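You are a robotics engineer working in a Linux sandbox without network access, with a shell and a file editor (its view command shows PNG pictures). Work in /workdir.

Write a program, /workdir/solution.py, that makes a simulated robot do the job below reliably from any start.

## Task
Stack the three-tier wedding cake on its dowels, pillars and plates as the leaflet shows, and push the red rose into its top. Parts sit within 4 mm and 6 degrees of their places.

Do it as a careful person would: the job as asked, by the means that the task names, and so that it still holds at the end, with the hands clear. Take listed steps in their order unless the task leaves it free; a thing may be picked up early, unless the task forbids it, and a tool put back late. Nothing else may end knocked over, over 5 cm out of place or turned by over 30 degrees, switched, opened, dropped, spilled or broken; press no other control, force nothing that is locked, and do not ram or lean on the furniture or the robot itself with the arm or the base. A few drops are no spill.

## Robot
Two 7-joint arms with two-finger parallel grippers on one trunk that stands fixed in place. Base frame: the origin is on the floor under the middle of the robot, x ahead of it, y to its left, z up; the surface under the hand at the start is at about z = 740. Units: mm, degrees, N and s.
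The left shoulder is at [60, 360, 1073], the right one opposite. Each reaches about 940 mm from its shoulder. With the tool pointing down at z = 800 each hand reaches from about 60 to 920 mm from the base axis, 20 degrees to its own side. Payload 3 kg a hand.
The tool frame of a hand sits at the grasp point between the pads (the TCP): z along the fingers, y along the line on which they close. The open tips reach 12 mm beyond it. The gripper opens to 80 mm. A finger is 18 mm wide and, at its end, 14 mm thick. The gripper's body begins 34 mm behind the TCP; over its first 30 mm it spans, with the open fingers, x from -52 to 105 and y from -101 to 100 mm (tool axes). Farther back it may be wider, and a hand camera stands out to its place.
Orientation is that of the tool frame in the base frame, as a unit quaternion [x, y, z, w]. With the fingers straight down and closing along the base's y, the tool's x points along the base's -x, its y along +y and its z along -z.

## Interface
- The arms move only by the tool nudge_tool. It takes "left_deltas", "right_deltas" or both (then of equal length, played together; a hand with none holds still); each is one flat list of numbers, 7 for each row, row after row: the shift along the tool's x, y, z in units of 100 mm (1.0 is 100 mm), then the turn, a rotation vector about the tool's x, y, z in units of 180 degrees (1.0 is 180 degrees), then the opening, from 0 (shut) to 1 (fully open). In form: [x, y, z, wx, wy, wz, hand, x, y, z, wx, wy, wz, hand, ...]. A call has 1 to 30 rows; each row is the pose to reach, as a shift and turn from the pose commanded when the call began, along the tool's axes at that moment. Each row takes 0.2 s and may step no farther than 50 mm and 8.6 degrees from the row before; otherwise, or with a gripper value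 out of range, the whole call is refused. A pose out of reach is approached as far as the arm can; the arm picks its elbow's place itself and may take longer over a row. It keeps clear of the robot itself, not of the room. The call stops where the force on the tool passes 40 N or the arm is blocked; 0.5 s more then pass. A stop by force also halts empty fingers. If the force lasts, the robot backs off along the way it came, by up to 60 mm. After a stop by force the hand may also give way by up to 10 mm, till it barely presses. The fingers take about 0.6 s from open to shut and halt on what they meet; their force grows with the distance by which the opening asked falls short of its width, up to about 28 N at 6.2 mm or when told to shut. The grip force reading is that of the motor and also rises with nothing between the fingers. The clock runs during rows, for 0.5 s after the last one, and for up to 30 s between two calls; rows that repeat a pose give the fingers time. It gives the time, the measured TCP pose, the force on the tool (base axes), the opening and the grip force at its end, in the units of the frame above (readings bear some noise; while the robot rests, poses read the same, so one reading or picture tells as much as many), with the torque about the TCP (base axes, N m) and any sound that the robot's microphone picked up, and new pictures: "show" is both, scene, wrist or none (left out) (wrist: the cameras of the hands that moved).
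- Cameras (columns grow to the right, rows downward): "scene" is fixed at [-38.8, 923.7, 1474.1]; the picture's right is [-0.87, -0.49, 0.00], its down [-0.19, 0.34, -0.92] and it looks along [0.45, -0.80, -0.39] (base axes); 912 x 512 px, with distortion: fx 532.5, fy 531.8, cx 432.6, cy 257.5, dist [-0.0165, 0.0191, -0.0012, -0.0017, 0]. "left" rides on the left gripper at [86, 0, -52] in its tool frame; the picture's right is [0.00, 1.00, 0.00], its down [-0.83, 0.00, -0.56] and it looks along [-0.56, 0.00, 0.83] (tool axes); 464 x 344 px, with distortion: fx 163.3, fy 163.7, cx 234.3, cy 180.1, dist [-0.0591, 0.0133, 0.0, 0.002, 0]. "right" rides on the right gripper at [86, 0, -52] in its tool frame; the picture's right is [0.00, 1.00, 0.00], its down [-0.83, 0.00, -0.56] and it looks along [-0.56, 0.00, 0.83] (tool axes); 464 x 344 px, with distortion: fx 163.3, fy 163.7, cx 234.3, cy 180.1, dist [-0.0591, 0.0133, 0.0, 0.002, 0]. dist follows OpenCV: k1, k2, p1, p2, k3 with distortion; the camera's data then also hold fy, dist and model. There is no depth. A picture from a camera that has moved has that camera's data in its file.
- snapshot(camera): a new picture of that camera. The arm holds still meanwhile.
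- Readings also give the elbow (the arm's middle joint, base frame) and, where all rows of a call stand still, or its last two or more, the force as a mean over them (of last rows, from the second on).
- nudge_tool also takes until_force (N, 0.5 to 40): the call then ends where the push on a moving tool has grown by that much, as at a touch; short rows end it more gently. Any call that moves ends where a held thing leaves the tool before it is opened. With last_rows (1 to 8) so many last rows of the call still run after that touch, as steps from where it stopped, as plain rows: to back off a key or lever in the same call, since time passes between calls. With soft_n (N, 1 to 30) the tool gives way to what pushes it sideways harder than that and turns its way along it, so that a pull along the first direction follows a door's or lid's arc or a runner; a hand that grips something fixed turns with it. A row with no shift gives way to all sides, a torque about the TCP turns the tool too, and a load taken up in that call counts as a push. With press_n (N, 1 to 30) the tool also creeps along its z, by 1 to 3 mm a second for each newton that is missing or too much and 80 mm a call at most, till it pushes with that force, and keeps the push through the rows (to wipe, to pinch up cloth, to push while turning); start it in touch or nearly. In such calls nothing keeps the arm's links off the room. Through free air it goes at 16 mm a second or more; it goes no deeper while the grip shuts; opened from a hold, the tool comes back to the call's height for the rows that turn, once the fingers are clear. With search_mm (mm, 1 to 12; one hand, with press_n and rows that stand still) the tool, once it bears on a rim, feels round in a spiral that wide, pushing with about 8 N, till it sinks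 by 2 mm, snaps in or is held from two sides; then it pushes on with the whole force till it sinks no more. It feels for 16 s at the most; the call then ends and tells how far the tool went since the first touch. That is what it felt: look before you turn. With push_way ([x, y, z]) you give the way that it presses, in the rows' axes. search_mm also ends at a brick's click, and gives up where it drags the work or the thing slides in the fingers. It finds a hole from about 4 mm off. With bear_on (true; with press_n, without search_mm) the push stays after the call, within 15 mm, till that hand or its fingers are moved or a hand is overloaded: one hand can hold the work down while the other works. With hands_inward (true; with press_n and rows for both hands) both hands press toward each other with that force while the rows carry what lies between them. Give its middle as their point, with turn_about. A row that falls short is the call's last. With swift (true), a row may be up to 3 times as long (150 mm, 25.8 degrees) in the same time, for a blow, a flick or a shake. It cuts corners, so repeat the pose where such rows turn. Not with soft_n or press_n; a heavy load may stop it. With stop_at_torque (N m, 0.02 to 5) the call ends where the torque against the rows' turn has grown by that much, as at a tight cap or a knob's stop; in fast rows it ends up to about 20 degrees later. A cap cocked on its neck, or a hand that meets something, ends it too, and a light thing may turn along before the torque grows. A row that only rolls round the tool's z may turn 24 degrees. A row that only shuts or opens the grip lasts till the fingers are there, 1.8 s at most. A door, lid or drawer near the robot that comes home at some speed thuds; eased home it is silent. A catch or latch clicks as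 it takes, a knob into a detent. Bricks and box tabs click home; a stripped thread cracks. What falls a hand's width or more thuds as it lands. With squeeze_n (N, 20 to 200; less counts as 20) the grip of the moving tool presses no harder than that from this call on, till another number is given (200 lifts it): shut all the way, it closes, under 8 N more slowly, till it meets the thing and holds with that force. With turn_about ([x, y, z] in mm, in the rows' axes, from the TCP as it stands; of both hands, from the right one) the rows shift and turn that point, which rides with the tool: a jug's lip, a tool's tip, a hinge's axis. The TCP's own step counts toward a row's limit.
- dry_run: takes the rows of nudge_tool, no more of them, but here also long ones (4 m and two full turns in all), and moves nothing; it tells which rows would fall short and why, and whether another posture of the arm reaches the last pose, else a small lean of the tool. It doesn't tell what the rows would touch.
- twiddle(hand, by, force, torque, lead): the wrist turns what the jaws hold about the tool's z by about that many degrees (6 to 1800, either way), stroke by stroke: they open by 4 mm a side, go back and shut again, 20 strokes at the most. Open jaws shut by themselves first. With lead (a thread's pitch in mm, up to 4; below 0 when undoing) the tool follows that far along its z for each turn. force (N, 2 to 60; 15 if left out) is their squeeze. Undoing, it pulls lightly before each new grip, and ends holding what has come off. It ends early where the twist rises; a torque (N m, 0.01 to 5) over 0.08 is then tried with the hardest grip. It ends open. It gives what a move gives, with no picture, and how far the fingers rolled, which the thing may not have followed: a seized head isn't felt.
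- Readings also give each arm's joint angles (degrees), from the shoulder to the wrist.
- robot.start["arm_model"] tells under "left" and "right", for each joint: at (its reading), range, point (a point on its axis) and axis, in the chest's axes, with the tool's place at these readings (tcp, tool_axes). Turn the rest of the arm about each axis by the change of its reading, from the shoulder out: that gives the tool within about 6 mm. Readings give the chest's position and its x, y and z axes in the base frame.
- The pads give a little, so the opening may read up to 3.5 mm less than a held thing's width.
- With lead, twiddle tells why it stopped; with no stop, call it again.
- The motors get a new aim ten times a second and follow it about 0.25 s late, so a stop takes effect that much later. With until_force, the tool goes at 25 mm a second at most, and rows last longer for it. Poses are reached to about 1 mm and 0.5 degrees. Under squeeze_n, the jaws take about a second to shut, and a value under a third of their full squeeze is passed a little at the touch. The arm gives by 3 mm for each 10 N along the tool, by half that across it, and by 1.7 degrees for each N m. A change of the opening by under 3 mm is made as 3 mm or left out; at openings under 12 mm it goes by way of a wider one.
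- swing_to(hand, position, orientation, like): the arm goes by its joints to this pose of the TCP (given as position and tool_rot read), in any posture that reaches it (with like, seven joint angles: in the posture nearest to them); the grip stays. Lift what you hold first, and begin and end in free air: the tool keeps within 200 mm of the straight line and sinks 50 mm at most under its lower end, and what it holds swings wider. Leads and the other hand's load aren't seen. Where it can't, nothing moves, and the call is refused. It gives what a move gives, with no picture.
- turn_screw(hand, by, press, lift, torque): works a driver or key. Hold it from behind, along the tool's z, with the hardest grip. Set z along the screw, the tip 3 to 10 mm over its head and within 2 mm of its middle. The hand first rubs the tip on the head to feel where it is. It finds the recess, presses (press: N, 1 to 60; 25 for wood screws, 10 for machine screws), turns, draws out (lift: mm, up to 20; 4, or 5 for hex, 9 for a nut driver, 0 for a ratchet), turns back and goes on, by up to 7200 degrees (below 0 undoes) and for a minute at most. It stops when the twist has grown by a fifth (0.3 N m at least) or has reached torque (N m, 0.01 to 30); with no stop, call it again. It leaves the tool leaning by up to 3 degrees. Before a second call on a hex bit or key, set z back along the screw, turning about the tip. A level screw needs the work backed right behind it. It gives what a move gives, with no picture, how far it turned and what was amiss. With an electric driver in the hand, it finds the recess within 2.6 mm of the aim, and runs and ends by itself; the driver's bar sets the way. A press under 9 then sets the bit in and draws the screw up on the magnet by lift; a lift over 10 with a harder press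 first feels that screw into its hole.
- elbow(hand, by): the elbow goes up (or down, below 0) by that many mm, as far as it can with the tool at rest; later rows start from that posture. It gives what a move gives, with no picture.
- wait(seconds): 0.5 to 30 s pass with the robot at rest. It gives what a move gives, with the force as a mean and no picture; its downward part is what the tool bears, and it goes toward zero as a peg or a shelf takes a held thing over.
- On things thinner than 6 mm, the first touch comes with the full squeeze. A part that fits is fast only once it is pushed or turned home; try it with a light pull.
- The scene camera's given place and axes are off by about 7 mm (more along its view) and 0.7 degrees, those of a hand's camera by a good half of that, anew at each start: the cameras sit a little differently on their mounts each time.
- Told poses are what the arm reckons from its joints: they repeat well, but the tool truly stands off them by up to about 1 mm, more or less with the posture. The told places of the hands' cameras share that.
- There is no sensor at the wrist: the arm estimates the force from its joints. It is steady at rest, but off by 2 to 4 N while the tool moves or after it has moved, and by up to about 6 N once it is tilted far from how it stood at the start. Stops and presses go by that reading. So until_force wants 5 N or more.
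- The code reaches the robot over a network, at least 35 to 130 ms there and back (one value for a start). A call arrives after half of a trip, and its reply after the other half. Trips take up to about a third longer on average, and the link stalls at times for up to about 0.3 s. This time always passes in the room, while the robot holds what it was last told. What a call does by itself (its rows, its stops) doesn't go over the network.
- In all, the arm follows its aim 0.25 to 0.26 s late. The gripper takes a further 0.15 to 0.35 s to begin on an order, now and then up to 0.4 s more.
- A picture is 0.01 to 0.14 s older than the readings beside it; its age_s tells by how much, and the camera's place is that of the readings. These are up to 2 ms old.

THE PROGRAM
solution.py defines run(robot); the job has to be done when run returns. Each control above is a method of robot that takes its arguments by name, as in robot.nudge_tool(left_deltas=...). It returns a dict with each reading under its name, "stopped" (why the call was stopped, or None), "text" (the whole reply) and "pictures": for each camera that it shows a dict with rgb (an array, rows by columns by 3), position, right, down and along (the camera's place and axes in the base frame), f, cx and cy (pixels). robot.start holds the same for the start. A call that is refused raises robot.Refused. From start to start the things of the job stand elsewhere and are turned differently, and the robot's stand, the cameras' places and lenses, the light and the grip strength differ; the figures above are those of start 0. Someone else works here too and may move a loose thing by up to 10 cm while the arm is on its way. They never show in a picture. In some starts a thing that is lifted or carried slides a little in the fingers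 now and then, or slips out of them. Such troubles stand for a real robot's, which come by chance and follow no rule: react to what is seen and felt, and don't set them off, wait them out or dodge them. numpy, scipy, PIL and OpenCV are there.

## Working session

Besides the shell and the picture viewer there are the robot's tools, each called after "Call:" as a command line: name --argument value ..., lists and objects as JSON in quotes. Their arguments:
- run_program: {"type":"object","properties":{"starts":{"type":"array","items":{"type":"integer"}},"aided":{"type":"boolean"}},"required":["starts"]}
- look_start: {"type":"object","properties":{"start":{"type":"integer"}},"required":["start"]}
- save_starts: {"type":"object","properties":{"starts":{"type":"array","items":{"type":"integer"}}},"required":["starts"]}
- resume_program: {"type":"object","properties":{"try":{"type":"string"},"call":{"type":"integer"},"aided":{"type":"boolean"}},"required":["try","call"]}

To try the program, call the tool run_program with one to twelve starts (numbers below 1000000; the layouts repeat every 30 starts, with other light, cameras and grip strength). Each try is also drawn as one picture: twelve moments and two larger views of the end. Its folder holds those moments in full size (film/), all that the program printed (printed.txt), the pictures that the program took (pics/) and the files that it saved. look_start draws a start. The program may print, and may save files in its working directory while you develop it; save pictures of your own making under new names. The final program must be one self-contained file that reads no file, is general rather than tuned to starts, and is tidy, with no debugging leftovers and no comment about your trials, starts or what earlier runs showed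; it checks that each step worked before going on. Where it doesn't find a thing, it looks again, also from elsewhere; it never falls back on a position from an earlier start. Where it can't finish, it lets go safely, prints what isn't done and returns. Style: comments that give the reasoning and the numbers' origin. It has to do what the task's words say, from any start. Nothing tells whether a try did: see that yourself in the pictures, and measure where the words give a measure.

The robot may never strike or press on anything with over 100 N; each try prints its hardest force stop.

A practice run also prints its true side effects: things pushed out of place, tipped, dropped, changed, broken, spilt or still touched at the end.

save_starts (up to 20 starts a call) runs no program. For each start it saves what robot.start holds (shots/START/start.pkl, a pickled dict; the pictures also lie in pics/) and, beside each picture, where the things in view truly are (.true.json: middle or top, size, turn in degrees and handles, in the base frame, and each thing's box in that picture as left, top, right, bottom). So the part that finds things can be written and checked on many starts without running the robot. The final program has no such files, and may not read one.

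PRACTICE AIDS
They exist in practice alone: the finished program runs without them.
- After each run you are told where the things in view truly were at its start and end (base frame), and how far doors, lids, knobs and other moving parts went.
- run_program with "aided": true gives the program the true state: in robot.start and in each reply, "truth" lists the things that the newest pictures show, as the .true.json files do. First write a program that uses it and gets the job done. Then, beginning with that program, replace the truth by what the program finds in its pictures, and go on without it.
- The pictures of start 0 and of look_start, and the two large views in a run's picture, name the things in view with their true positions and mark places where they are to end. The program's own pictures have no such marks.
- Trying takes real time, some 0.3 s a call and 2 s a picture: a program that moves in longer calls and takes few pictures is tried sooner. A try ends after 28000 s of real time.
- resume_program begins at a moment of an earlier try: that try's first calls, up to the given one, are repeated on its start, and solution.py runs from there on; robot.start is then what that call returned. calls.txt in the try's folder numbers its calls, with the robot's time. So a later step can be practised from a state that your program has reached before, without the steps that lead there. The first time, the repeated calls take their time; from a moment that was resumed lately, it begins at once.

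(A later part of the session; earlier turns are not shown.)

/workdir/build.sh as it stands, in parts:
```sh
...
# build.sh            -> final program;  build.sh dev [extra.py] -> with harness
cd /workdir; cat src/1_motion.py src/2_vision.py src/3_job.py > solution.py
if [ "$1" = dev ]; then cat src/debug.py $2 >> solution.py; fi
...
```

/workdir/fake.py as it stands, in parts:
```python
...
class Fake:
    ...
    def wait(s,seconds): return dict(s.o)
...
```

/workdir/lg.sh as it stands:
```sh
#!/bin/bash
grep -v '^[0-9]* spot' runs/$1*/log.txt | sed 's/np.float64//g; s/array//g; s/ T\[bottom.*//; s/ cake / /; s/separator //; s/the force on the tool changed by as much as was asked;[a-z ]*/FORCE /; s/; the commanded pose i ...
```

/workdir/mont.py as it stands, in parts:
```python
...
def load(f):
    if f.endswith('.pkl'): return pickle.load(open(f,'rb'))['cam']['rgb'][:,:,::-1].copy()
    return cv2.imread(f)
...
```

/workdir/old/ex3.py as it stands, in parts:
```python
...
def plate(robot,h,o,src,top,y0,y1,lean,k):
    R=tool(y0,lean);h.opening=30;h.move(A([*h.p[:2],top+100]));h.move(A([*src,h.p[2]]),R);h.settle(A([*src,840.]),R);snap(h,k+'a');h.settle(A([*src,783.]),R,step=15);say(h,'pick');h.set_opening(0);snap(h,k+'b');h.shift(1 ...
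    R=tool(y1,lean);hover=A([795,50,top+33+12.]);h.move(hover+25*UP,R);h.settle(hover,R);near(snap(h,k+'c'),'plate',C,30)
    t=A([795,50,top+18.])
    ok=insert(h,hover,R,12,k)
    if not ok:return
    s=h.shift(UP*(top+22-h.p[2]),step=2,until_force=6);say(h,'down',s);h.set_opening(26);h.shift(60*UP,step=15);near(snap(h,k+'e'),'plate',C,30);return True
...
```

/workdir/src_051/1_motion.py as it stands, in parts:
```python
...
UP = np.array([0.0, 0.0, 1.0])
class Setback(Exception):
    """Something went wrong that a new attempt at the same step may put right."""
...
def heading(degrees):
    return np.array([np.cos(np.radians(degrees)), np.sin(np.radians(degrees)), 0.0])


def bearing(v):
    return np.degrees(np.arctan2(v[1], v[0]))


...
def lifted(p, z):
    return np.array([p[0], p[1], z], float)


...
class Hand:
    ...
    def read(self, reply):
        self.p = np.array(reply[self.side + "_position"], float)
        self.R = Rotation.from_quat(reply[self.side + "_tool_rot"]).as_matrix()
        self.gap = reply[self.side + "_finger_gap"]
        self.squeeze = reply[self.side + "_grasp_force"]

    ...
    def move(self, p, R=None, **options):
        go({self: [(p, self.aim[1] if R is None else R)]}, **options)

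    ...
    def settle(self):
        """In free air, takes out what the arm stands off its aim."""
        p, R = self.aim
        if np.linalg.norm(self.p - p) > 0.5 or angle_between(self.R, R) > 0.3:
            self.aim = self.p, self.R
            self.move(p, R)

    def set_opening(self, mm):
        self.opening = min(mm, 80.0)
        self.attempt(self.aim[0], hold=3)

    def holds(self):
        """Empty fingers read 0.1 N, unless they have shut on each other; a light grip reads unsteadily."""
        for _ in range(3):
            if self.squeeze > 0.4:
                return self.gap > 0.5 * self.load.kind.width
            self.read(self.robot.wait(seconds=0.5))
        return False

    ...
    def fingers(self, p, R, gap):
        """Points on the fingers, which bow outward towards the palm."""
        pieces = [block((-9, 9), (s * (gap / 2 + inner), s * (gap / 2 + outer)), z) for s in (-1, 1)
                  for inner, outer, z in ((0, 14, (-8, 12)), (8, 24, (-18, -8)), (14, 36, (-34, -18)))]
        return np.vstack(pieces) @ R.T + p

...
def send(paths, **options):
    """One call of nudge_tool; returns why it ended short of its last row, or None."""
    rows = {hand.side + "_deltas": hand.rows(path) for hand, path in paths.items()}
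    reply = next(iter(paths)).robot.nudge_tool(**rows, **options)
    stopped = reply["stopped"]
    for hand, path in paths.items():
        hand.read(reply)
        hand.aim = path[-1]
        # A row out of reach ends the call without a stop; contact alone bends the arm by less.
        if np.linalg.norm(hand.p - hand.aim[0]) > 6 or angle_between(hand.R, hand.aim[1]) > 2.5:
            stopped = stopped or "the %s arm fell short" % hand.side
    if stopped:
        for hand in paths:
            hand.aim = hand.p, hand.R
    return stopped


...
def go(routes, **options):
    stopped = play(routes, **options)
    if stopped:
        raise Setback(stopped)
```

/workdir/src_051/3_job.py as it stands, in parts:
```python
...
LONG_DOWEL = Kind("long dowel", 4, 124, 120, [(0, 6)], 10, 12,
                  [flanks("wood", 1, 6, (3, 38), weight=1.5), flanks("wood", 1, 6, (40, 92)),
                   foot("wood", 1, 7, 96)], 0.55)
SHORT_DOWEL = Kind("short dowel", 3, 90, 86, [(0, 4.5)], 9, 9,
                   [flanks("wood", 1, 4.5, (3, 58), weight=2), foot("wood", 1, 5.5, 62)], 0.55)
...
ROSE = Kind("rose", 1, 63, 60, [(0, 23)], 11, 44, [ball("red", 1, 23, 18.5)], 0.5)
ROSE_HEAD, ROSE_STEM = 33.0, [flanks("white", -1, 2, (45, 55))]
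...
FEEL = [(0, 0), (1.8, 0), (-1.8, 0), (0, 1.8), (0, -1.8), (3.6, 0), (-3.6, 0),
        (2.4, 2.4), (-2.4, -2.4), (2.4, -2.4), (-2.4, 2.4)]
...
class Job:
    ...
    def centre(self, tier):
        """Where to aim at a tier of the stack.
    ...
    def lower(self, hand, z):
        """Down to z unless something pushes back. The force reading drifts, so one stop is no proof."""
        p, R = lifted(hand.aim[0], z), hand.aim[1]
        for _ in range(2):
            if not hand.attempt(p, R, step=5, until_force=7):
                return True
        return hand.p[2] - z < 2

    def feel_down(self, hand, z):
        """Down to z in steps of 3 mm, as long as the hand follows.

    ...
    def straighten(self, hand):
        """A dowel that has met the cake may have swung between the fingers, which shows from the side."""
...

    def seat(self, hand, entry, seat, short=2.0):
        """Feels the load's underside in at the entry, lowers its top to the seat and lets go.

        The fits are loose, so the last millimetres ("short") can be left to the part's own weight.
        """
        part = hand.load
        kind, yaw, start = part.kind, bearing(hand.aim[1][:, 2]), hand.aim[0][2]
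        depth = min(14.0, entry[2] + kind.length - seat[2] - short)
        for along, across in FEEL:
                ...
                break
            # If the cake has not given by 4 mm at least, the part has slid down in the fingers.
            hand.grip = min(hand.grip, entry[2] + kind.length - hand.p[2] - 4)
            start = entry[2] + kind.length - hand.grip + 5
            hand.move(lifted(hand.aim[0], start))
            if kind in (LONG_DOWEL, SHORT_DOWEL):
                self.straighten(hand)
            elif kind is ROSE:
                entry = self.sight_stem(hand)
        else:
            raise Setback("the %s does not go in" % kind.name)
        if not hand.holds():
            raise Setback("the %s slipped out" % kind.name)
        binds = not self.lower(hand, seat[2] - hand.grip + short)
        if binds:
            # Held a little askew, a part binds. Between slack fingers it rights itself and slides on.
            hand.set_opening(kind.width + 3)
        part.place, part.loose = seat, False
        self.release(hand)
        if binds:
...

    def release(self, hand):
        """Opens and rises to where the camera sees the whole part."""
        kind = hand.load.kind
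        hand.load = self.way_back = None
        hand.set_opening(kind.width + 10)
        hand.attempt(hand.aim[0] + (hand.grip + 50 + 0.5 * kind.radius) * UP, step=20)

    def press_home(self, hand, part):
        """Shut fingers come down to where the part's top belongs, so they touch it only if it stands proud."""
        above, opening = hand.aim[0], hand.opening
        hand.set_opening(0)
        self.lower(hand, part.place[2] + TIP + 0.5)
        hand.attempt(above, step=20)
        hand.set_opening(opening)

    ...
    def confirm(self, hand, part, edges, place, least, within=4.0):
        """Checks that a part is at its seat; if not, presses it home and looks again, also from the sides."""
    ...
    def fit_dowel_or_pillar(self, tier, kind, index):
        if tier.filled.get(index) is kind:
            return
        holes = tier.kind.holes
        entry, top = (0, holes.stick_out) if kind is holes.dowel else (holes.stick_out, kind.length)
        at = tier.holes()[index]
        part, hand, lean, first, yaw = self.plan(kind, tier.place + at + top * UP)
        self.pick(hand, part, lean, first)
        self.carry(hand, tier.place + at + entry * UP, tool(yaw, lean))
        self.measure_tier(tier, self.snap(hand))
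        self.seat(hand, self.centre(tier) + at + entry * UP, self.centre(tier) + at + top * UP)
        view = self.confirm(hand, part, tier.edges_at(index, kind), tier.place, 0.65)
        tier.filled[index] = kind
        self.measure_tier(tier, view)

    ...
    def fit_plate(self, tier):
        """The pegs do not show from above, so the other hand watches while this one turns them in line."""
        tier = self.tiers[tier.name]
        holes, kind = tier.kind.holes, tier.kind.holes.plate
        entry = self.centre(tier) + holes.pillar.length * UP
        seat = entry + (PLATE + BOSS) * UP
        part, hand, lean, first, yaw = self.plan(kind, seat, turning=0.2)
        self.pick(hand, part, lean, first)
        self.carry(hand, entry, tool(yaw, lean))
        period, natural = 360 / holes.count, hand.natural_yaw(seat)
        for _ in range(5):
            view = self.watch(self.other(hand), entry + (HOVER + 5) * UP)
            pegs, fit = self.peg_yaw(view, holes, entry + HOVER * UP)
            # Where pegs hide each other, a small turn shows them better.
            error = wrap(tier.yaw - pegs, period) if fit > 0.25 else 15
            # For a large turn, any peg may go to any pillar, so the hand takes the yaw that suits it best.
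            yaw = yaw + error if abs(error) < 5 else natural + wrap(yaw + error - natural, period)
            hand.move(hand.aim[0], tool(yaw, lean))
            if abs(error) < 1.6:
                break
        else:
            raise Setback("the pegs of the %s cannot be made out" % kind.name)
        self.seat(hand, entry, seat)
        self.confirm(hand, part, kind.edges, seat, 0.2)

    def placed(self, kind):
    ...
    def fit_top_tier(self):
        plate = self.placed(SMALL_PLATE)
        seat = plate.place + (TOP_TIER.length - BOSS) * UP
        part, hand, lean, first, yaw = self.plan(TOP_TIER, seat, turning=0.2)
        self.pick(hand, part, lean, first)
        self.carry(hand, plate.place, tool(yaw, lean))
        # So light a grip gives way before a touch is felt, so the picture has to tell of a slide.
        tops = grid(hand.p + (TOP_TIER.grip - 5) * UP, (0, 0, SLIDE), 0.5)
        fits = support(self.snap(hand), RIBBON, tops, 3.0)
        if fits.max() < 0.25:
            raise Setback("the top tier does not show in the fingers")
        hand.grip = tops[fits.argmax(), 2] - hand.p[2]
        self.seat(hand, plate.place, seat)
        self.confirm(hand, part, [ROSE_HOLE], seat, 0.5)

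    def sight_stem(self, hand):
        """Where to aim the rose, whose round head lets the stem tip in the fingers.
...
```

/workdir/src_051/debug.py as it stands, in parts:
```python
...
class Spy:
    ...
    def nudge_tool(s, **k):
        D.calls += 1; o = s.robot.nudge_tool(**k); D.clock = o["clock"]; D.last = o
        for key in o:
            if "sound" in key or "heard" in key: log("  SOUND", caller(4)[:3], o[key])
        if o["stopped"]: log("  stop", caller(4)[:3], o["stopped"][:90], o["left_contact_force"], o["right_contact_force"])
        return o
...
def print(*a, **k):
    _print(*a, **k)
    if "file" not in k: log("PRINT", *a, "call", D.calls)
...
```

```bash
cd /workdir && python - <<'E'
import glob,re,numpy as np,collections
S=collections.defaultdict(list)
for f in sorted(glob.glob('runs/04[68]*/lags.txt')+glob.glob('runs/05[07]*/lags.txt')):
    for l in open(f):
        m=re.match(r'(.*) (left|right) \[(.*)\]',l); lags=[0.]+[float(x) for x in m[3].split()]
        ex=max(lags[i]-np.median(lags[:i]) for i in range(2,len(lags)))
        S[m[1]].append((round(ex,1),f[5:16],len(lags)-2))
for k,v in S.items():
    e=np.array([x[0] for x in v]); print(k,len(e),'median %.1f p90 %.1f'%(np.median(e),np.percentile(e,90)),[x for x in v if x[0]>=1.1])
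E
python - <<'E'
import glob
for d in sorted(glob.glob('/workdir/runs/051_start1*')):
    L=[l.split() for l in open(d+'/calls.txt')]
    sn=[int(l[0]) for l in L if l[3]=='snapshot']
    print(d[-3:], [(a,b-a) for a,b in zip(sn,sn[1:]) if b-a>18])
E
```

```text
long dowel 56 median 0.4 p90 0.8 [(np.float64(2.1), '048_start52', 10), (np.float64(2.2), '048_start53', 10), (np.float64(1.5), '048_start54', 9), (np.float64(1.9), '048_start55', 10)]
long pillar 52 median 0.4 p90 0.6 []
large plate 13 median 0.4 p90 0.5 []
short dowel 51 median 0.7 p90 1.9 [(np.float64(1.5), '048_start52', 10), (np.float64(2.2), '048_start52', 11), (np.float64(2.0), '048_start52', 10), (np.float64(1.9), '048_start53', 10), (np.float64(2.0), '048_start53', 10), (np.float64(1.3), '048_start53', 9), (np.float64(1.8), '048_start54', 10), (np.float64(1.9), '048_start54', 10), (np.float64(2.1), '048_start54', 10), (np.float64(1.2), '048_start54', 7), (np.float64(1.8), '048_start55', 10), (np.float64(1.9), '048_start55', 10), (np.float64(1.9), '048_start55', 10)]
short pillar 39 median 0.4 p90 0.7 [(np.float64(1.3), '048_start52', 11)]
small plate 13 median 0.4 p90 0.5 []
top tier 18 median 1.1 p90 1.4 [(np.float64(1.4), '048_start53', 9), (np.float64(1.4), '048_start53', 4), (np.float64(1.2), '048_start54', 10), (np.float64(1.1), '050_start56', 10), (np.float64(1.3), '050_start60', 10), (np.float64(1.3), '050_start60', 6), (np.float64(1.5), '050_start61', 10), (np.float64(1.8), '050_start61', 4), (np.float64(1.3), '050_start61', 6), (np.float64(1.2), '050_start63', 10)]
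rose 23 median 1.0 p90 2.4 [(np.float64(2.2), '048_start55', 10), (np.float64(1.4), '048_start55', 5), (np.float64(1.6), '048_start55', 5), (np.float64(2.4), '048_start55', 6), (np.float64(1.3), '048_start55', 5), (np.float64(1.4), '048_start55', 5), (np.float64(2.1), '048_start55', 6), (np.float64(1.4), '048_start55', 5), (np.float64(2.4), '048_start55', 6), (np.float64(2.7), '048_start55', 6), (np.float64(2.5), '048_start55', 6)]
100 []
101 []
102 []
103 [(210, 23), (558, 23)]
104 [(554, 38)]
105 []
106 [(562, 60)]
107 [(552, 59)]
108 []
109 [(566, 31)]
110 []
111 []
```

```bash
cd /workdir && python - <<'E'
import re
def sub(path, old, new):
    s = open(path).read(); assert s.count(old) == 1, (path, old, s.count(old)); open(path, 'w').write(s.replace(old, new))
sub('src/1_motion.py', '''    reply = next(iter(paths)).robot.nudge_tool(**rows, **options)
    stopped = reply["stopped"]
''', '''    robot = next(iter(paths)).robot
    reply = robot.nudge_tool(**rows, **options)
    stopped = reply["stopped"]
    if stopped and "left the tool" in stopped:
        # Such a call ends as the part begins to slip, when the fingers still read as if they held it.
        reply = robot.wait(seconds=1.5)
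''')
J = 'src/3_job.py'
sub(J, '''                return True
        return hand.p[2] - z < 2
''', '''                return True
            if hand.load and not hand.holds():
                break
        return hand.p[2] - z < 2
''')
s = open(J).read()
a, b = s.index('    def seat(self, hand, entry, seat'), s.index('    def release(self, hand):')
s = s[:a] + '''    def feel_in(self, hand, entry, depth=14.0):
        """Feels the load's underside in at the entry, deeper than the cake could give under it."""
        kind, yaw, start = hand.load.kind, bearing(hand.aim[1][:, 2]), hand.aim[0][2]
        for along, across in FEEL:
            hand.move(lifted(entry + along * heading(yaw) + across * heading(yaw + 90), start), step=10)
            hand.settle()
            if self.feel_down(hand, entry[2] + kind.length - hand.grip - depth) or not hand.holds():
                return
            # If the cake has not given by 4 mm at least, the part has slid down in the fingers.
            hand.grip = min(hand.grip, entry[2] + kind.length - hand.p[2] - 4)
            start = entry[2] + kind.length - hand.grip + 5
            hand.move(lifted(hand.aim[0], start))
            if kind in (LONG_DOWEL, SHORT_DOWEL):
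                self.straighten(hand)
            elif kind is ROSE:
                entry = self.sight_stem(hand)
        raise Setback("the %s does not go in" % kind.name)

    def seat(self, hand, seat, short=2.0):
        """Lowers the load's top to the seat and lets go.

        The fits are loose, so the last millimetres ("short") can be left to the part's own weight. A
        part that binds or has slipped out on the way in is pressed home.
        """
        part = hand.load
        home = hand.holds() and self.lower(hand, seat[2] - hand.grip + short)
        if not home:
            # Held a little askew, a part binds. Between slack fingers it rights itself and slides on.
            hand.set_opening(part.kind.width + 3)
        part.place, part.loose = seat, False
        self.release(hand)
        if not home:
            self.press_home(hand, part)

''' + s[b:]
open(J, 'w').write(s)
sub(J, '''        self.seat(hand, self.centre(tier) + at + entry * UP, self.centre(tier) + at + top * UP)
''', '''        self.feel_in(hand, self.centre(tier) + at + entry * UP)
        self.seat(hand, self.centre(tier) + at + top * UP)
''')
sub(J, '''        self.seat(hand, entry, seat)
        self.confirm(hand, part, kind.edges, seat, 0.2)
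''', '''        # The pegs are only 11 mm long.
        self.feel_in(hand, entry, depth=9.0)
        self.seat(hand, seat)
        self.confirm(hand, part, kind.edges, seat, 0.2)
''')
sub(J, '''        self.seat(hand, plate.place, seat)
''', '''        # No feeling about: the socket's funnel takes up 5 mm, and it grips the boss well enough to pull
        # the plate off its pillars if the tier were raised again.
        self.seat(hand, seat)
''')
sub(J, '''        entry = self.sight_stem(hand)
        # The head is pushed 2 mm beyond its seat, to which the tier yields with about 1 N.
        self.seat(hand, entry, tier.place + ROSE_HEAD * UP, short=-2.0)
''', '''        self.feel_in(hand, self.sight_stem(hand))
        # The head is pushed 2 mm beyond its seat, to which the tier yields with about 1 N.
        self.seat(hand, tier.place + ROSE_HEAD * UP, short=-2.0)
''')
E
diff -u src_051/3_job.py src/3_job.py | head -150; grep rose runs/05[07]*/lags.txt runs/049*/lags.txt | cut -c6-140; ./build.sh dev
```

```text
--- src_051/3_job.py	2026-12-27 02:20:22.754315763 +0000
+++ src/3_job.py	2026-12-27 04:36:21.204812597 +0000
@@ -399,6 +399,8 @@
         for _ in range(2):
             if not hand.attempt(p, R, step=5, until_force=7):
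                 return True
+            if hand.load and not hand.holds():
+                break
         return hand.p[2] - z < 2
 
     def feel_down(self, hand, z):
@@ -431,19 +433,14 @@
         if max(fits) > 0.35:
             hand.move(p, turn(R[:, 1], -swings[np.argmax(fits)]) @ R)
 
-    def seat(self, hand, entry, seat, short=2.0):
-        """Feels the load's underside in at the entry, lowers its top to the seat and lets go.
-
-        The fits are loose, so the last millimetres ("short") can be left to the part's own weight.
-        """
-        part = hand.load
-        kind, yaw, start = part.kind, bearing(hand.aim[1][:, 2]), hand.aim[0][2]
-        depth = min(14.0, entry[2] + kind.length - seat[2] - short)
+    def feel_in(self, hand, entry, depth=14.0):
+        """Feels the load's underside in at the entry, deeper than the cake could give under it."""
+        kind, yaw, start = hand.load.kind, bearing(hand.aim[1][:, 2]), hand.aim[0][2]
         for along, across in FEEL:
             hand.move(lifted(entry + along * heading(yaw) + across * heading(yaw + 90), start), step=10)
             hand.settle()
-            if self.feel_down(hand, entry[2] + kind.length - hand.grip - depth):
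-                break
+            if self.feel_down(hand, entry[2] + kind.length - hand.grip - depth) or not hand.holds():
+                return
             # If the cake has not given by 4 mm at least, the part has slid down in the fingers.
             hand.grip = min(hand.grip, entry[2] + kind.length - hand.p[2] - 4)
             start = entry[2] + kind.length - hand.grip + 5
@@ -452,17 +449,22 @@
                 self.straighten(hand)
             elif kind is ROSE:
                 entry = self.sight_stem(hand)
-        else:
-            raise Setback("the %s does not go in" % kind.name)
-        if not hand.holds():
-            raise Setback("the %s slipped out" % kind.name)
-        binds = not self.lower(hand, seat[2] - hand.grip + short)
-        if binds:
+        raise Setback("the %s does not go in" % kind.name)
+
+    def seat(self, hand, seat, short=2.0):
+        """Lowers the load's top to the seat and lets go.
+
+        The fits are loose, so the last millimetres ("short") can be left to the part's own weight. A
+        part that binds or has slipped out on the way in is pressed home.
+        """
+        part = hand.load
+        home = hand.holds() and self.lower(hand, seat[2] - hand.grip + short)
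+        if not home:
             # Held a little askew, a part binds. Between slack fingers it rights itself and slides on.
-            hand.set_opening(kind.width + 3)
+            hand.set_opening(part.kind.width + 3)
         part.place, part.loose = seat, False
         self.release(hand)
-        if binds:
+        if not home:
             self.press_home(hand, part)
 
     def release(self, hand):
@@ -528,7 +530,8 @@
         self.pick(hand, part, lean, first)
         self.carry(hand, tier.place + at + entry * UP, tool(yaw, lean))
         self.measure_tier(tier, self.snap(hand))
-        self.seat(hand, self.centre(tier) + at + entry * UP, self.centre(tier) + at + top * UP)
+        self.feel_in(hand, self.centre(tier) + at + entry * UP)
+        self.seat(hand, self.centre(tier) + at + top * UP)
         view = self.confirm(hand, part, tier.edges_at(index, kind), tier.place, 0.65)
         tier.filled[index] = kind
         self.measure_tier(tier, view)
@@ -572,7 +575,9 @@
                 break
         else:
             raise Setback("the pegs of the %s cannot be made out" % kind.name)
-        self.seat(hand, entry, seat)
+        # The pegs are only 11 mm long.
+        self.feel_in(hand, entry, depth=9.0)
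+        self.seat(hand, seat)
         self.confirm(hand, part, kind.edges, seat, 0.2)
 
     def placed(self, kind):
@@ -709,7 +714,9 @@
         if fits.max() < 0.25:
             raise Setback("the top tier does not show in the fingers")
         hand.grip = tops[fits.argmax(), 2] - hand.p[2]
-        self.seat(hand, plate.place, seat)
+        # No feeling about: the socket's funnel takes up 5 mm, and it grips the boss well enough to pull
+        # the plate off its pillars if the tier were raised again.
+        self.seat(hand, seat)
         self.confirm(hand, part, [ROSE_HOLE], seat, 0.5)
 
     def sight_stem(self, hand):
@@ -732,9 +739,9 @@
         part, hand, lean, first, yaw = self.plan(ROSE, tier.place + ROSE_HEAD * UP)
         self.pick(hand, part, lean, first)
         self.carry(hand, tier.place, tool(yaw, lean))
-        entry = self.sight_stem(hand)
+        self.feel_in(hand, self.sight_stem(hand))
         # The head is pushed 2 mm beyond its seat, to which the tier yields with about 1 N.
-        self.seat(hand, entry, tier.place + ROSE_HEAD * UP, short=-2.0)
+        self.seat(hand, tier.place + ROSE_HEAD * UP, short=-2.0)
         # The petals make no true ball, which puts their outline up to 3 mm off.
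         self.confirm(hand, part, ROSE.edges, part.place, 0.3, within=6.5)
 
050_start56/lags.txt:rose right [0.5 1.2 0.4 0.8 0.2 0.7 0.2 0.3 0.8 0.8 0.8 0.7]
050_start57/lags.txt:rose right [ 0.3  0.8  0.6  0.6  0.4  0.2  0.2  0.2  0.3 -0.3  0.4  0.3]
050_start58/lags.txt:rose right [-0.4 -0.7 -0.  -0.8 -0.6 -0.  -0.8 -0.2 -0.7 -0.2 -0.2 -0.3]
050_start59/lags.txt:rose right [ 0.1 -0.1 -0.1  0.4  0.5  0.  -0.1  0.3  0.2 -0.4 -0.4  0.2]
050_start60/lags.txt:rose right [-0.1  0.3  0.3  0.4  0.2  0.4 -0.   0.1 -0.  -0.7  0.4  0.1]
050_start61/lags.txt:rose right [-0.5  0.2 -0.3 -0.   0.1 -0.  -0.4 -0.1 -0.6 -0.1 -0.6  0.1]
050_start62/lags.txt:rose right [ 0.3 -0.3  0.1  0.1  0.1 -0.4  0.2 -0.2  0.3  0.1  0.2 -0. ]
050_start63/lags.txt:rose right [ 0.3  0.6 -0.1  0.4  0.4  0.   0.3  0.3 -0.1 -0.3  0.6  0.1]
057_start109/lags.txt:rose right [ 0.2 -0.2  0.4  0.5 -0.3  0.5 -0.4  0.1 -0.  -0.4  0.1 -0.4]
049_start55/lags.txt:rose right [-0.3  0.5 -0.2  0.5  0.1 -0.2  0.5  0.   0.2  1.   2.1]
049_start55/lags.txt:rose right [0.  0.4 0.3 0.5 0.7 1.4 2.7]
049_start55/lags.txt:rose right [ 0.  -0.1  0.4  0.5  0.3  1.2  3. ]
049_start55/lags.txt:rose right [ 0.1 -0.1 -0.7  0.   0.1 -0.6  0.  -0.1]
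1409 solution.py
```

Call:
run_program --starts '[106,107,108,109]' --aided true

```text
start 106: the program ran to its end; ended at 905 s after 612 calls; force stops 1, the hardest at 40 N; side effects: none; picture: runs/065_start106/film.png
truly, at the start (base frame, mm): bottom cake tier middle [795.0, 50.0, 796.0], turned -90.0 degrees; long cake dowel middle [630.0, -115.0, 814.0], turned -90.0 degrees; long cake pillar middle [697.0, -115.0, 780.0], turned -90.0 degrees; long cake dowel middle [630.0, -163.0, 814.0], turned -90.0 degrees; long cake pillar middle [697.0, -177.0, 780.0], turned -90.0 degrees; long cake dowel middle [630.0, -211.0, 814.0], turned -90.0 degrees; long cake pillar middle [697.0, -239.0, 780.0], turned -90.0 degrees; long cake dowel middle [630.0, -259.0, 814.0], turned -90.0 degrees; long cake pillar middle [697.0, -301.0, 780.0], turned -90.0 degrees; large separator plate middle [830.0, -255.0, 765.0], turned -90.0 degrees; middle cake tier middle [700.0, 320.0, 808.0], turned -90.0 degrees; short cake dowel middle [780.0, -115.0, 797.0], turned -90.0 degrees; short cake pillar middle [630.0, 110.0, 772.0], turned -90.0 degrees; short cake dowel middle [830.0, -115.0, 797.0], turned -90.0 degrees; short cake pillar middle [630.0, 50.0, 772.0], turned -90.0 degrees; short cake dowel middle [880.0, -115.0, 797.0], turned -90.0 degrees
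truly, at the end (base frame, mm): bottom cake tier middle [795.0, 50.0, 796.0], turned -90.0 degrees; long cake pillar middle [831.0, 13.0, 872.0], turned -91.0 degrees; long cake pillar middle [832.0, 87.0, 872.0], turned -75.0 degrees; long cake pillar middle [758.0, 14.0, 872.0], turned -69.0 degrees; long cake pillar middle [758.0, 88.0, 872.0], turned -92.0 degrees; large separator plate middle [794.0, 50.0, 906.0], turned -91.0 degrees; middle cake tier middle [794.0, 50.0, 943.0], turned -91.0 degrees; short cake pillar middle [828.0, 49.0, 1001.0], turned -90.0 degrees; short cake pillar middle [776.0, 21.0, 1001.0], turned -83.0 degrees; short cake pillar middle [778.0, 80.0, 1001.0], turned -82.0 degrees; small separator plate middle [795.0, 49.0, 1028.0], turned -91.0 degrees; top cake tier middle [795.0, 49.0, 1056.0], turned -90.0 degrees; large red sugar rose middle [796.0, 50.0, 1087.0], turned -67.0 degrees
Done: survey of the table
Done: long dowels
Done: long pillars
Done: large plate
Setback: stopped in row 6 (right hand): the force on the tool passed its limit at 40 N (the readings are from after the stop); the commanded pose is now the measured one
Done: middle tier
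Done: short dowels
Done: short pillars
Done: small plate
Done: top tier
Done: rose

start 107: the program ran to its end; ended at 908 s after 601 calls; force stops 0; side effects: none; picture: runs/065_start107/film.png
truly, at the start (base frame, mm): bottom cake tier middle [795.0, 50.0, 796.0], turned -90.0 degrees; long cake dowel middle [630.0, -115.0, 814.0], turned -90.0 degrees; long cake pillar middle [697.0, -115.0, 780.0], turned -90.0 degrees; long cake dowel middle [630.0, -163.0, 814.0], turned -90.0 degrees; long cake pillar middle [697.0, -177.0, 780.0], turned -90.0 degrees; long cake dowel middle [630.0, -211.0, 814.0], turned -90.0 degrees; long cake pillar middle [697.0, -239.0, 780.0], turned -90.0 degrees; long cake dowel middle [630.0, -259.0, 814.0], turned -90.0 degrees; long cake pillar middle [697.0, -301.0, 780.0], turned -90.0 degrees; large separator plate middle [830.0, -255.0, 765.0], turned -90.0 degrees; middle cake tier middle [700.0, 320.0, 808.0], turned -90.0 degrees; short cake dowel middle [780.0, -115.0, 797.0], turned -90.0 degrees; short cake pillar middle [630.0, 110.0, 772.0], turned -90.0 degrees; short cake dowel middle [830.0, -115.0, 797.0], turned -90.0 degrees; short cake pillar middle [630.0, 50.0, 772.0], turned -90.0 degrees; short cake dowel middle [880.0, -115.0, 797.0], turned -90.0 degrees
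truly, at the end (base frame, mm): bottom cake tier middle [795.0, 50.0, 796.0], turned -90.0 degrees; long cake pillar middle [832.0, 14.0, 872.0], turned -90.0 degrees; long cake pillar middle [832.0, 87.0, 872.0], turned -67.0 degrees; long cake pillar middle [759.0, 13.0, 872.0], turned -67.0 degrees; long cake pillar middle [759.0, 87.0, 872.0], turned -82.0 degrees; large separator plate middle [796.0, 51.0, 906.0], turned -90.0 degrees; middle cake tier middle [795.0, 50.0, 943.0], turned -89.0 degrees; short cake pillar middle [830.0, 51.0, 1001.0], turned -90.0 degrees; short cake pillar middle [779.0, 20.0, 1001.0], turned -81.0 degrees; short cake pillar middle [778.0, 79.0, 1001.0], turned -82.0 degrees; small separator plate middle [796.0, 49.0, 1028.0], turned -88.0 degrees; top cake tier middle [797.0, 50.0, 1056.0], turned -91.0 degrees; large red sugar rose middle [796.0, 50.0, 1087.0], turned -69.0 degrees
Done: survey of the table
Done: long dowels
Done: long pillars
Done: large plate
Done: middle tier
Done: short dowels
Done: short pillars
Done: small plate
Done: top tier
Done: rose

start 108: the program ran to its end; ended at 340 s after 221 calls; force stops 0; side effects: bottom tier broken; picture: runs/065_start108/film.png
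truly, at the start (base frame, mm): bottom cake tier middle [795.0, 50.0, 796.0], turned -90.0 degrees; long cake dowel middle [630.0, -115.0, 814.0], turned -90.0 degrees; long cake pillar middle [697.0, -115.0, 780.0], turned -90.0 degrees; long cake dowel middle [630.0, -163.0, 814.0], turned -90.0 degrees; long cake pillar middle [697.0, -177.0, 780.0], turned -90.0 degrees; long cake dowel middle [630.0, -211.0, 814.0], turned -90.0 degrees; long cake pillar middle [697.0, -239.0, 780.0], turned -90.0 degrees; long cake dowel middle [630.0, -259.0, 814.0], turned -90.0 degrees; long cake pillar middle [697.0, -301.0, 780.0], turned -90.0 degrees; large separator plate middle [830.0, -255.0, 765.0], turned -90.0 degrees; middle cake tier middle [700.0, 320.0, 808.0], turned -90.0 degrees; short cake dowel middle [780.0, -115.0, 797.0], turned -90.0 degrees; short cake pillar middle [630.0, 110.0, 772.0], turned -90.0 degrees; short cake dowel middle [830.0, -115.0, 797.0], turned -90.0 degrees; short cake pillar middle [630.0, 50.0, 772.0], turned -90.0 degrees; short cake dowel middle [880.0, -115.0, 797.0], turned -90.0 degrees
truly, at the end (base frame, mm): bottom cake tier middle [795.0, 50.0, 794.0], turned -90.0 degrees; long cake dowel middle [831.0, 86.0, 824.0], turned -75.0 degrees; long cake pillar middle [697.0, -115.0, 780.0], turned -90.0 degrees; long cake dowel middle [831.0, 13.0, 824.0], turned -75.0 degrees; long cake pillar middle [832.0, 86.0, 855.0], turned -79.0 degrees; long cake dowel middle [758.0, 87.0, 824.0], turned -68.0 degrees; long cake pillar middle [697.0, -239.0, 780.0], turned -90.0 degrees; long cake dowel middle [758.0, 13.0, 824.0], turned -75.0 degrees; long cake pillar middle [697.0, -301.0, 780.0], turned -90.0 degrees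; large separator plate middle [830.0, -255.0, 765.0], turned -90.0 degrees; middle cake tier middle [700.0, 320.0, 808.0], turned -90.0 degrees; short cake dowel middle [780.0, -115.0, 797.0], turned -90.0 degrees; short cake pillar middle [630.0, 110.0, 772.0], turned -90.0 degrees; short cake dowel middle [830.0, -115.0, 797.0], turned -90.0 degrees; short cake pillar middle [630.0, 50.0, 772.0], turned -90.0 degrees; short cake dowel middle [880.0, -115.0, 797.0], turned -90.0 degrees
Done: survey of the table
Done: long dowels
Setback: the left arm fell short
Gave up: the long pillar is neither at its place nor on the table. Not done: long pillars, large plate, middle tier, short dowels, short pillars, small plate, top tier, rose.

start 109: the program ran to its end; ended at 834 s after 587 calls; force stops 0; side effects: none; picture: runs/065_start109/film.png
truly, at the start (base frame, mm): bottom cake tier middle [795.0, 50.0, 796.0], turned -90.0 degrees; long cake dowel middle [630.0, -115.0, 814.0], turned -90.0 degrees; long cake pillar middle [697.0, -115.0, 780.0], turned -90.0 degrees; long cake dowel middle [630.0, -163.0, 814.0], turned -90.0 degrees; long cake pillar middle [697.0, -177.0, 780.0], turned -90.0 degrees; long cake dowel middle [630.0, -211.0, 814.0], turned -90.0 degrees; long cake pillar middle [697.0, -239.0, 780.0], turned -90.0 degrees; long cake dowel middle [630.0, -259.0, 814.0], turned -90.0 degrees; long cake pillar middle [697.0, -301.0, 780.0], turned -90.0 degrees; large separator plate middle [830.0, -255.0, 765.0], turned -90.0 degrees; middle cake tier middle [700.0, 320.0, 808.0], turned -90.0 degrees; short cake dowel middle [780.0, -115.0, 797.0], turned -90.0 degrees; short cake pillar middle [630.0, 110.0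, 772.0], turned -90.0 degrees; short cake dowel middle [830.0, -115.0, 797.0], turned -90.0 degrees; short cake pillar middle [630.0, 50.0, 772.0], turned -90.0 degrees; short cake dowel middle [880.0, -115.0, 797.0], turned -90.0 degrees
truly, at the end (base frame, mm): bottom cake tier middle [795.0, 50.0, 796.0], turned -90.0 degrees; long cake pillar middle [832.0, 13.0, 872.0], turned -90.0 degrees; long cake pillar middle [832.0, 87.0, 872.0], turned -74.0 degrees; long cake pillar middle [758.0, 13.0, 872.0], turned -68.0 degrees; long cake pillar middle [758.0, 87.0, 872.0], turned -90.0 degrees; large separator plate middle [795.0, 50.0, 906.0], turned -90.0 degrees; middle cake tier middle [795.0, 51.0, 943.0], turned -91.0 degrees; short cake pillar middle [830.0, 50.0, 1001.0], turned -90.0 degrees; short cake pillar middle [778.0, 21.0, 1001.0], turned -82.0 degrees; short cake pillar middle [779.0, 80.0, 1001.0], turned -82.0 degrees; small separator plate middle [796.0, 51.0, 1028.0], turned -90.0 degrees; top cake tier middle [797.0, 51.0, 1056.0], turned -90.0 degrees; large red sugar rose middle [796.0, 51.0, 1087.0], turned -69.0 degrees
Done: survey of the table
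Done: long dowels
Done: long pillars
Done: large plate
Done: middle tier
Done: short dowels
Done: short pillars
Done: small plate
Done: top tier
Done: rose
```

```bash
cd /workdir && for s in 106 107 108 109; do echo "== $s"; ./lg.sh 065_start$s | grep -i "stop\|sound\|felt\|short \[\|setback\|pressed\|grip was\|Traceback\|end cpu"; ./lg.sh 065_start$s | grep -A12 "plan top" | grep "shows\|carried\|held"; done
```

```text
== 106
442   stop ['go', 'fork'] row 6 (right hand): the force on the tool passed its limit at 40 N (the reading [-0.5, -0.6, -1.3] [-1.1, 0.3, 2.3]
442 PRINT Setback: row 6 (right hand): the force on the tool passed its limit at 40 N (the readings are from after the stop) measured one call 299
850   grip was 18.0
905 end cpu 31 calls 612 pics 101
844   carried [ 794.7   49.5 1099.4] gap 61.2 F 1.7 q [28 33 -6 75 -5 48 19]
850   v95 shows [ 794.5   49.9 1084.4] d [0. 0. 0.] fit 1.00 
873   carried [ 794.5   49.4 1151.5] gap 43.9 F 34.2 q [ 41  39 -18  64  16  44  -8]
== 107
838   grip was 16.5
881   felt at [ 798.3   50.9 1123.9] lag 2.1 goal 1119.8
908 end cpu 32 calls 601 pics 101
832   carried [ 793.8   49.  1099.7] gap 61.2 F 1.6 q [22 33  2 76 -6 47 12]
838   v93 shows [ 794.    48.8 1084.8] d [ 0.  -0.5  0. ] fit 1.00 
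862   carried [ 794.8   48.9 1152. ] gap 44.1 F 30.2 q [ 37  38 -13  65  12  43  -6]
== 108
235   felt at [831.8  86.1 954.6] lag 4.4 goal 921.2
236   SHORT ['go', 'move', 'feel_in'] [(([831.1,  87.3, 956.3]), ([ 0.1,  0.8, -7.3]), (0.8), ([20, 44, -1, 81,  6, 26, -7]))] 
236 PRINT Setback: the left arm fell short call 151
246   grip was -11.4
294   pressed home long pillar
340 end cpu 20 calls 221 pics 47
== 109
763   stop ['set_opening'] row 3 (left hand): the held thing left the tool  [0.3, -0.5, 0.9] [-0.8, 2.2, 0.5]
834 end cpu 31 calls 587 pics 98
763   stop ['set_opening'] row 3 (left hand): the held thing left the tool  [0.3, -0.5, 0.9] [-0.8, 2.2, 0.5]
775   carried [ 794.5   50.9 1100.8] gap 61.4 F 2.2 q [ 22  33   2  75 -11  48  22]
780   v92 shows [ 793.7   50.2 1085.8] d [-0.2 -0.1  0. ] fit 1.00 
803   carried [ 794.    49.7 1152.9] gap 43.8 F 30.0 q [ 37  38 -12  65  11  43  -6]
```

```bash
cd /workdir && ./lg.sh 065_start108 | sed -n '/Done: long dowels/,$p'; grep pillar runs/065_start108/lags.txt; echo; ./lg.sh 065_start106 | sed -n '/Done: large plate/,/Done: middle/p'
```

```text
208 PRINT Done: long dowels call 133
208 plan long pillar [ 696.  -180.   810.1] left lean 30 yaws -38 -22 call 133
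219   v26 inspect [ 697.5 -177.5  810.1] d [1.5 2.5 0. ] fit 0.59 T[long pillar [ 697. -177.] y-90 t0 z[750. 810.]]
222   v27 pick [ 699.  -179.5  810.1] d [ 1.5 -2.   0. ] fit 0.57 T[long pillar [ 697. -177.] y-90 t0 z[750. 810.]]
227   picked gap 24.0 F 43.7 q [41 60 -1 72 -3 18  5]
232   carried [830.7  86.  957. ] gap 24.0 F 44.1 q [21 43 -1 82  5 24 -7]
232   v28 measure_tier [794.7  50.6 841.3] d [ 0.1  1.4 -1. ] fit 0.67
235   felt at [831.8  86.1 954.6] lag 4.4 goal 921.2
236   SHORT ['go', 'move', 'feel_in'] [(([831.1,  87.3, 956.3]), ([ 0.1,  0.8, -7.3]), (0.8), ([20, 44, -1, 81,  6, 26, -7]))] 
236 PRINT Setback: the left arm fell short call 151
246   grip was -11.4
246 plan long pillar [ 697.5 -177.5  810.1] left lean 30 yaws -38 -22 call 156
252   v30 inspect [ 695.1 -175.5  810.1] d [-2.4  2.   0. ] fit 0.67 T[long pillar [ 695. -175.] y-94 t0 z[750. 810.]]
253   v31 pick [ 696.3 -176.7  810.1] d [ 1.1 -1.2  0. ] fit 0.59 T[long pillar [ 695. -175.] y-94 t0 z[750. 810.]]
258   picked gap 24.8 F 43.9 q [40 59  0 74 -2 17  5]
263   carried [831.6  86.3 953.5] gap 24.8 F 43.9 q [19 44  0 82  4 25 -6]
263     held long pillar off [ 0.4 -0.3 -0.5] tilt 0
263   v32 measure_tier [795.4  49.  841.3] d [ 0.6 -1.6 -1. ] fit 0.72
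286   v33 shows [792.7  53.  842.2] d [-2.6  4.   0. ] fit 0.03
294   pressed home long pillar
298   v36 shows [792.6  55.4 842.2] d [-2.8  6.5  0. ] fit 0.08
298   v36 shows [796.5  51.8 842.2] d [1.1 2.9 0. ] fit 0.01
298   v36 shows [788.9  50.  842.2] d [-6.5  1.   0. ] fit 0.02
336 PRINT Gave up: the long pillar is neither at its place nor on the table. Not done: long pillars, large plate, middle tier, short dowels, short pillars, small plate, top tier, rose. call 
340 end cpu 20 calls 221 pics 47
long pillar left [2.4 4.4]
long pillar left [-0.1  0.1  0.3  0.3  0.4  0.2  0.5 -0.   0.3  0.4  0.6  0.3]

412 PRINT Done: large plate call 283
425   v50 enter_fork [795.   50.5 920.9] d [0.6 0.6 0. ] fit 0.77 T[large plate [795.  50.] y-90 t0 z[891. 921.]]
428   v51 measure_tier [700.  319.9 844.1] d [-0.5 -1.4  1. ] fit 1.00 T[middle tier [700. 320.] y-90 t0 z[772. 844.]]
437   v52 measure_tier [699.7 321.1 843.6] d [-0.3  1.2  0.5] fit 1.00 T[middle tier [700. 320.] y-90 t0 z[772. 844.]]
442   stop ['go', 'fork'] row 6 (right hand): the force on the tool passed its limit at 40 N (the reading [-0.5, -0.6, -1.3] [-1.1, 0.3, 2.3]
442 PRINT Setback: row 6 (right hand): the force on the tool passed its limit at 40 N (the readings are from after the stop) measured one call 299
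475   v53 enter_fork [795.2  50.3 920.9] d [ 0.2 -0.1  0. ] fit 0.79 T[large plate [795.  50.] y-90 t0 z[891. 921.]]
478   v54 measure_tier [700.3 319.9 844. ] d [ 0.6 -1.2  0.8] fit 1.00 T[middle tier [700. 320.] y-89 t0 z[772. 844.]]
487   v55 measure_tier [700.2 321.3 843.6] d [-0.1  1.4  0.5] fit 1.00 T[middle tier [700. 320.] y-89 t0 z[772. 844.]]
494   v56 carry_on_fork [700.9 322.6 855.2] d [0.7 1.4 0. ] fit 0.97 T[middle tier [701. 321.] y-89 t1 z[783. 857.]]
541 PRINT Done: middle tier call 354
```

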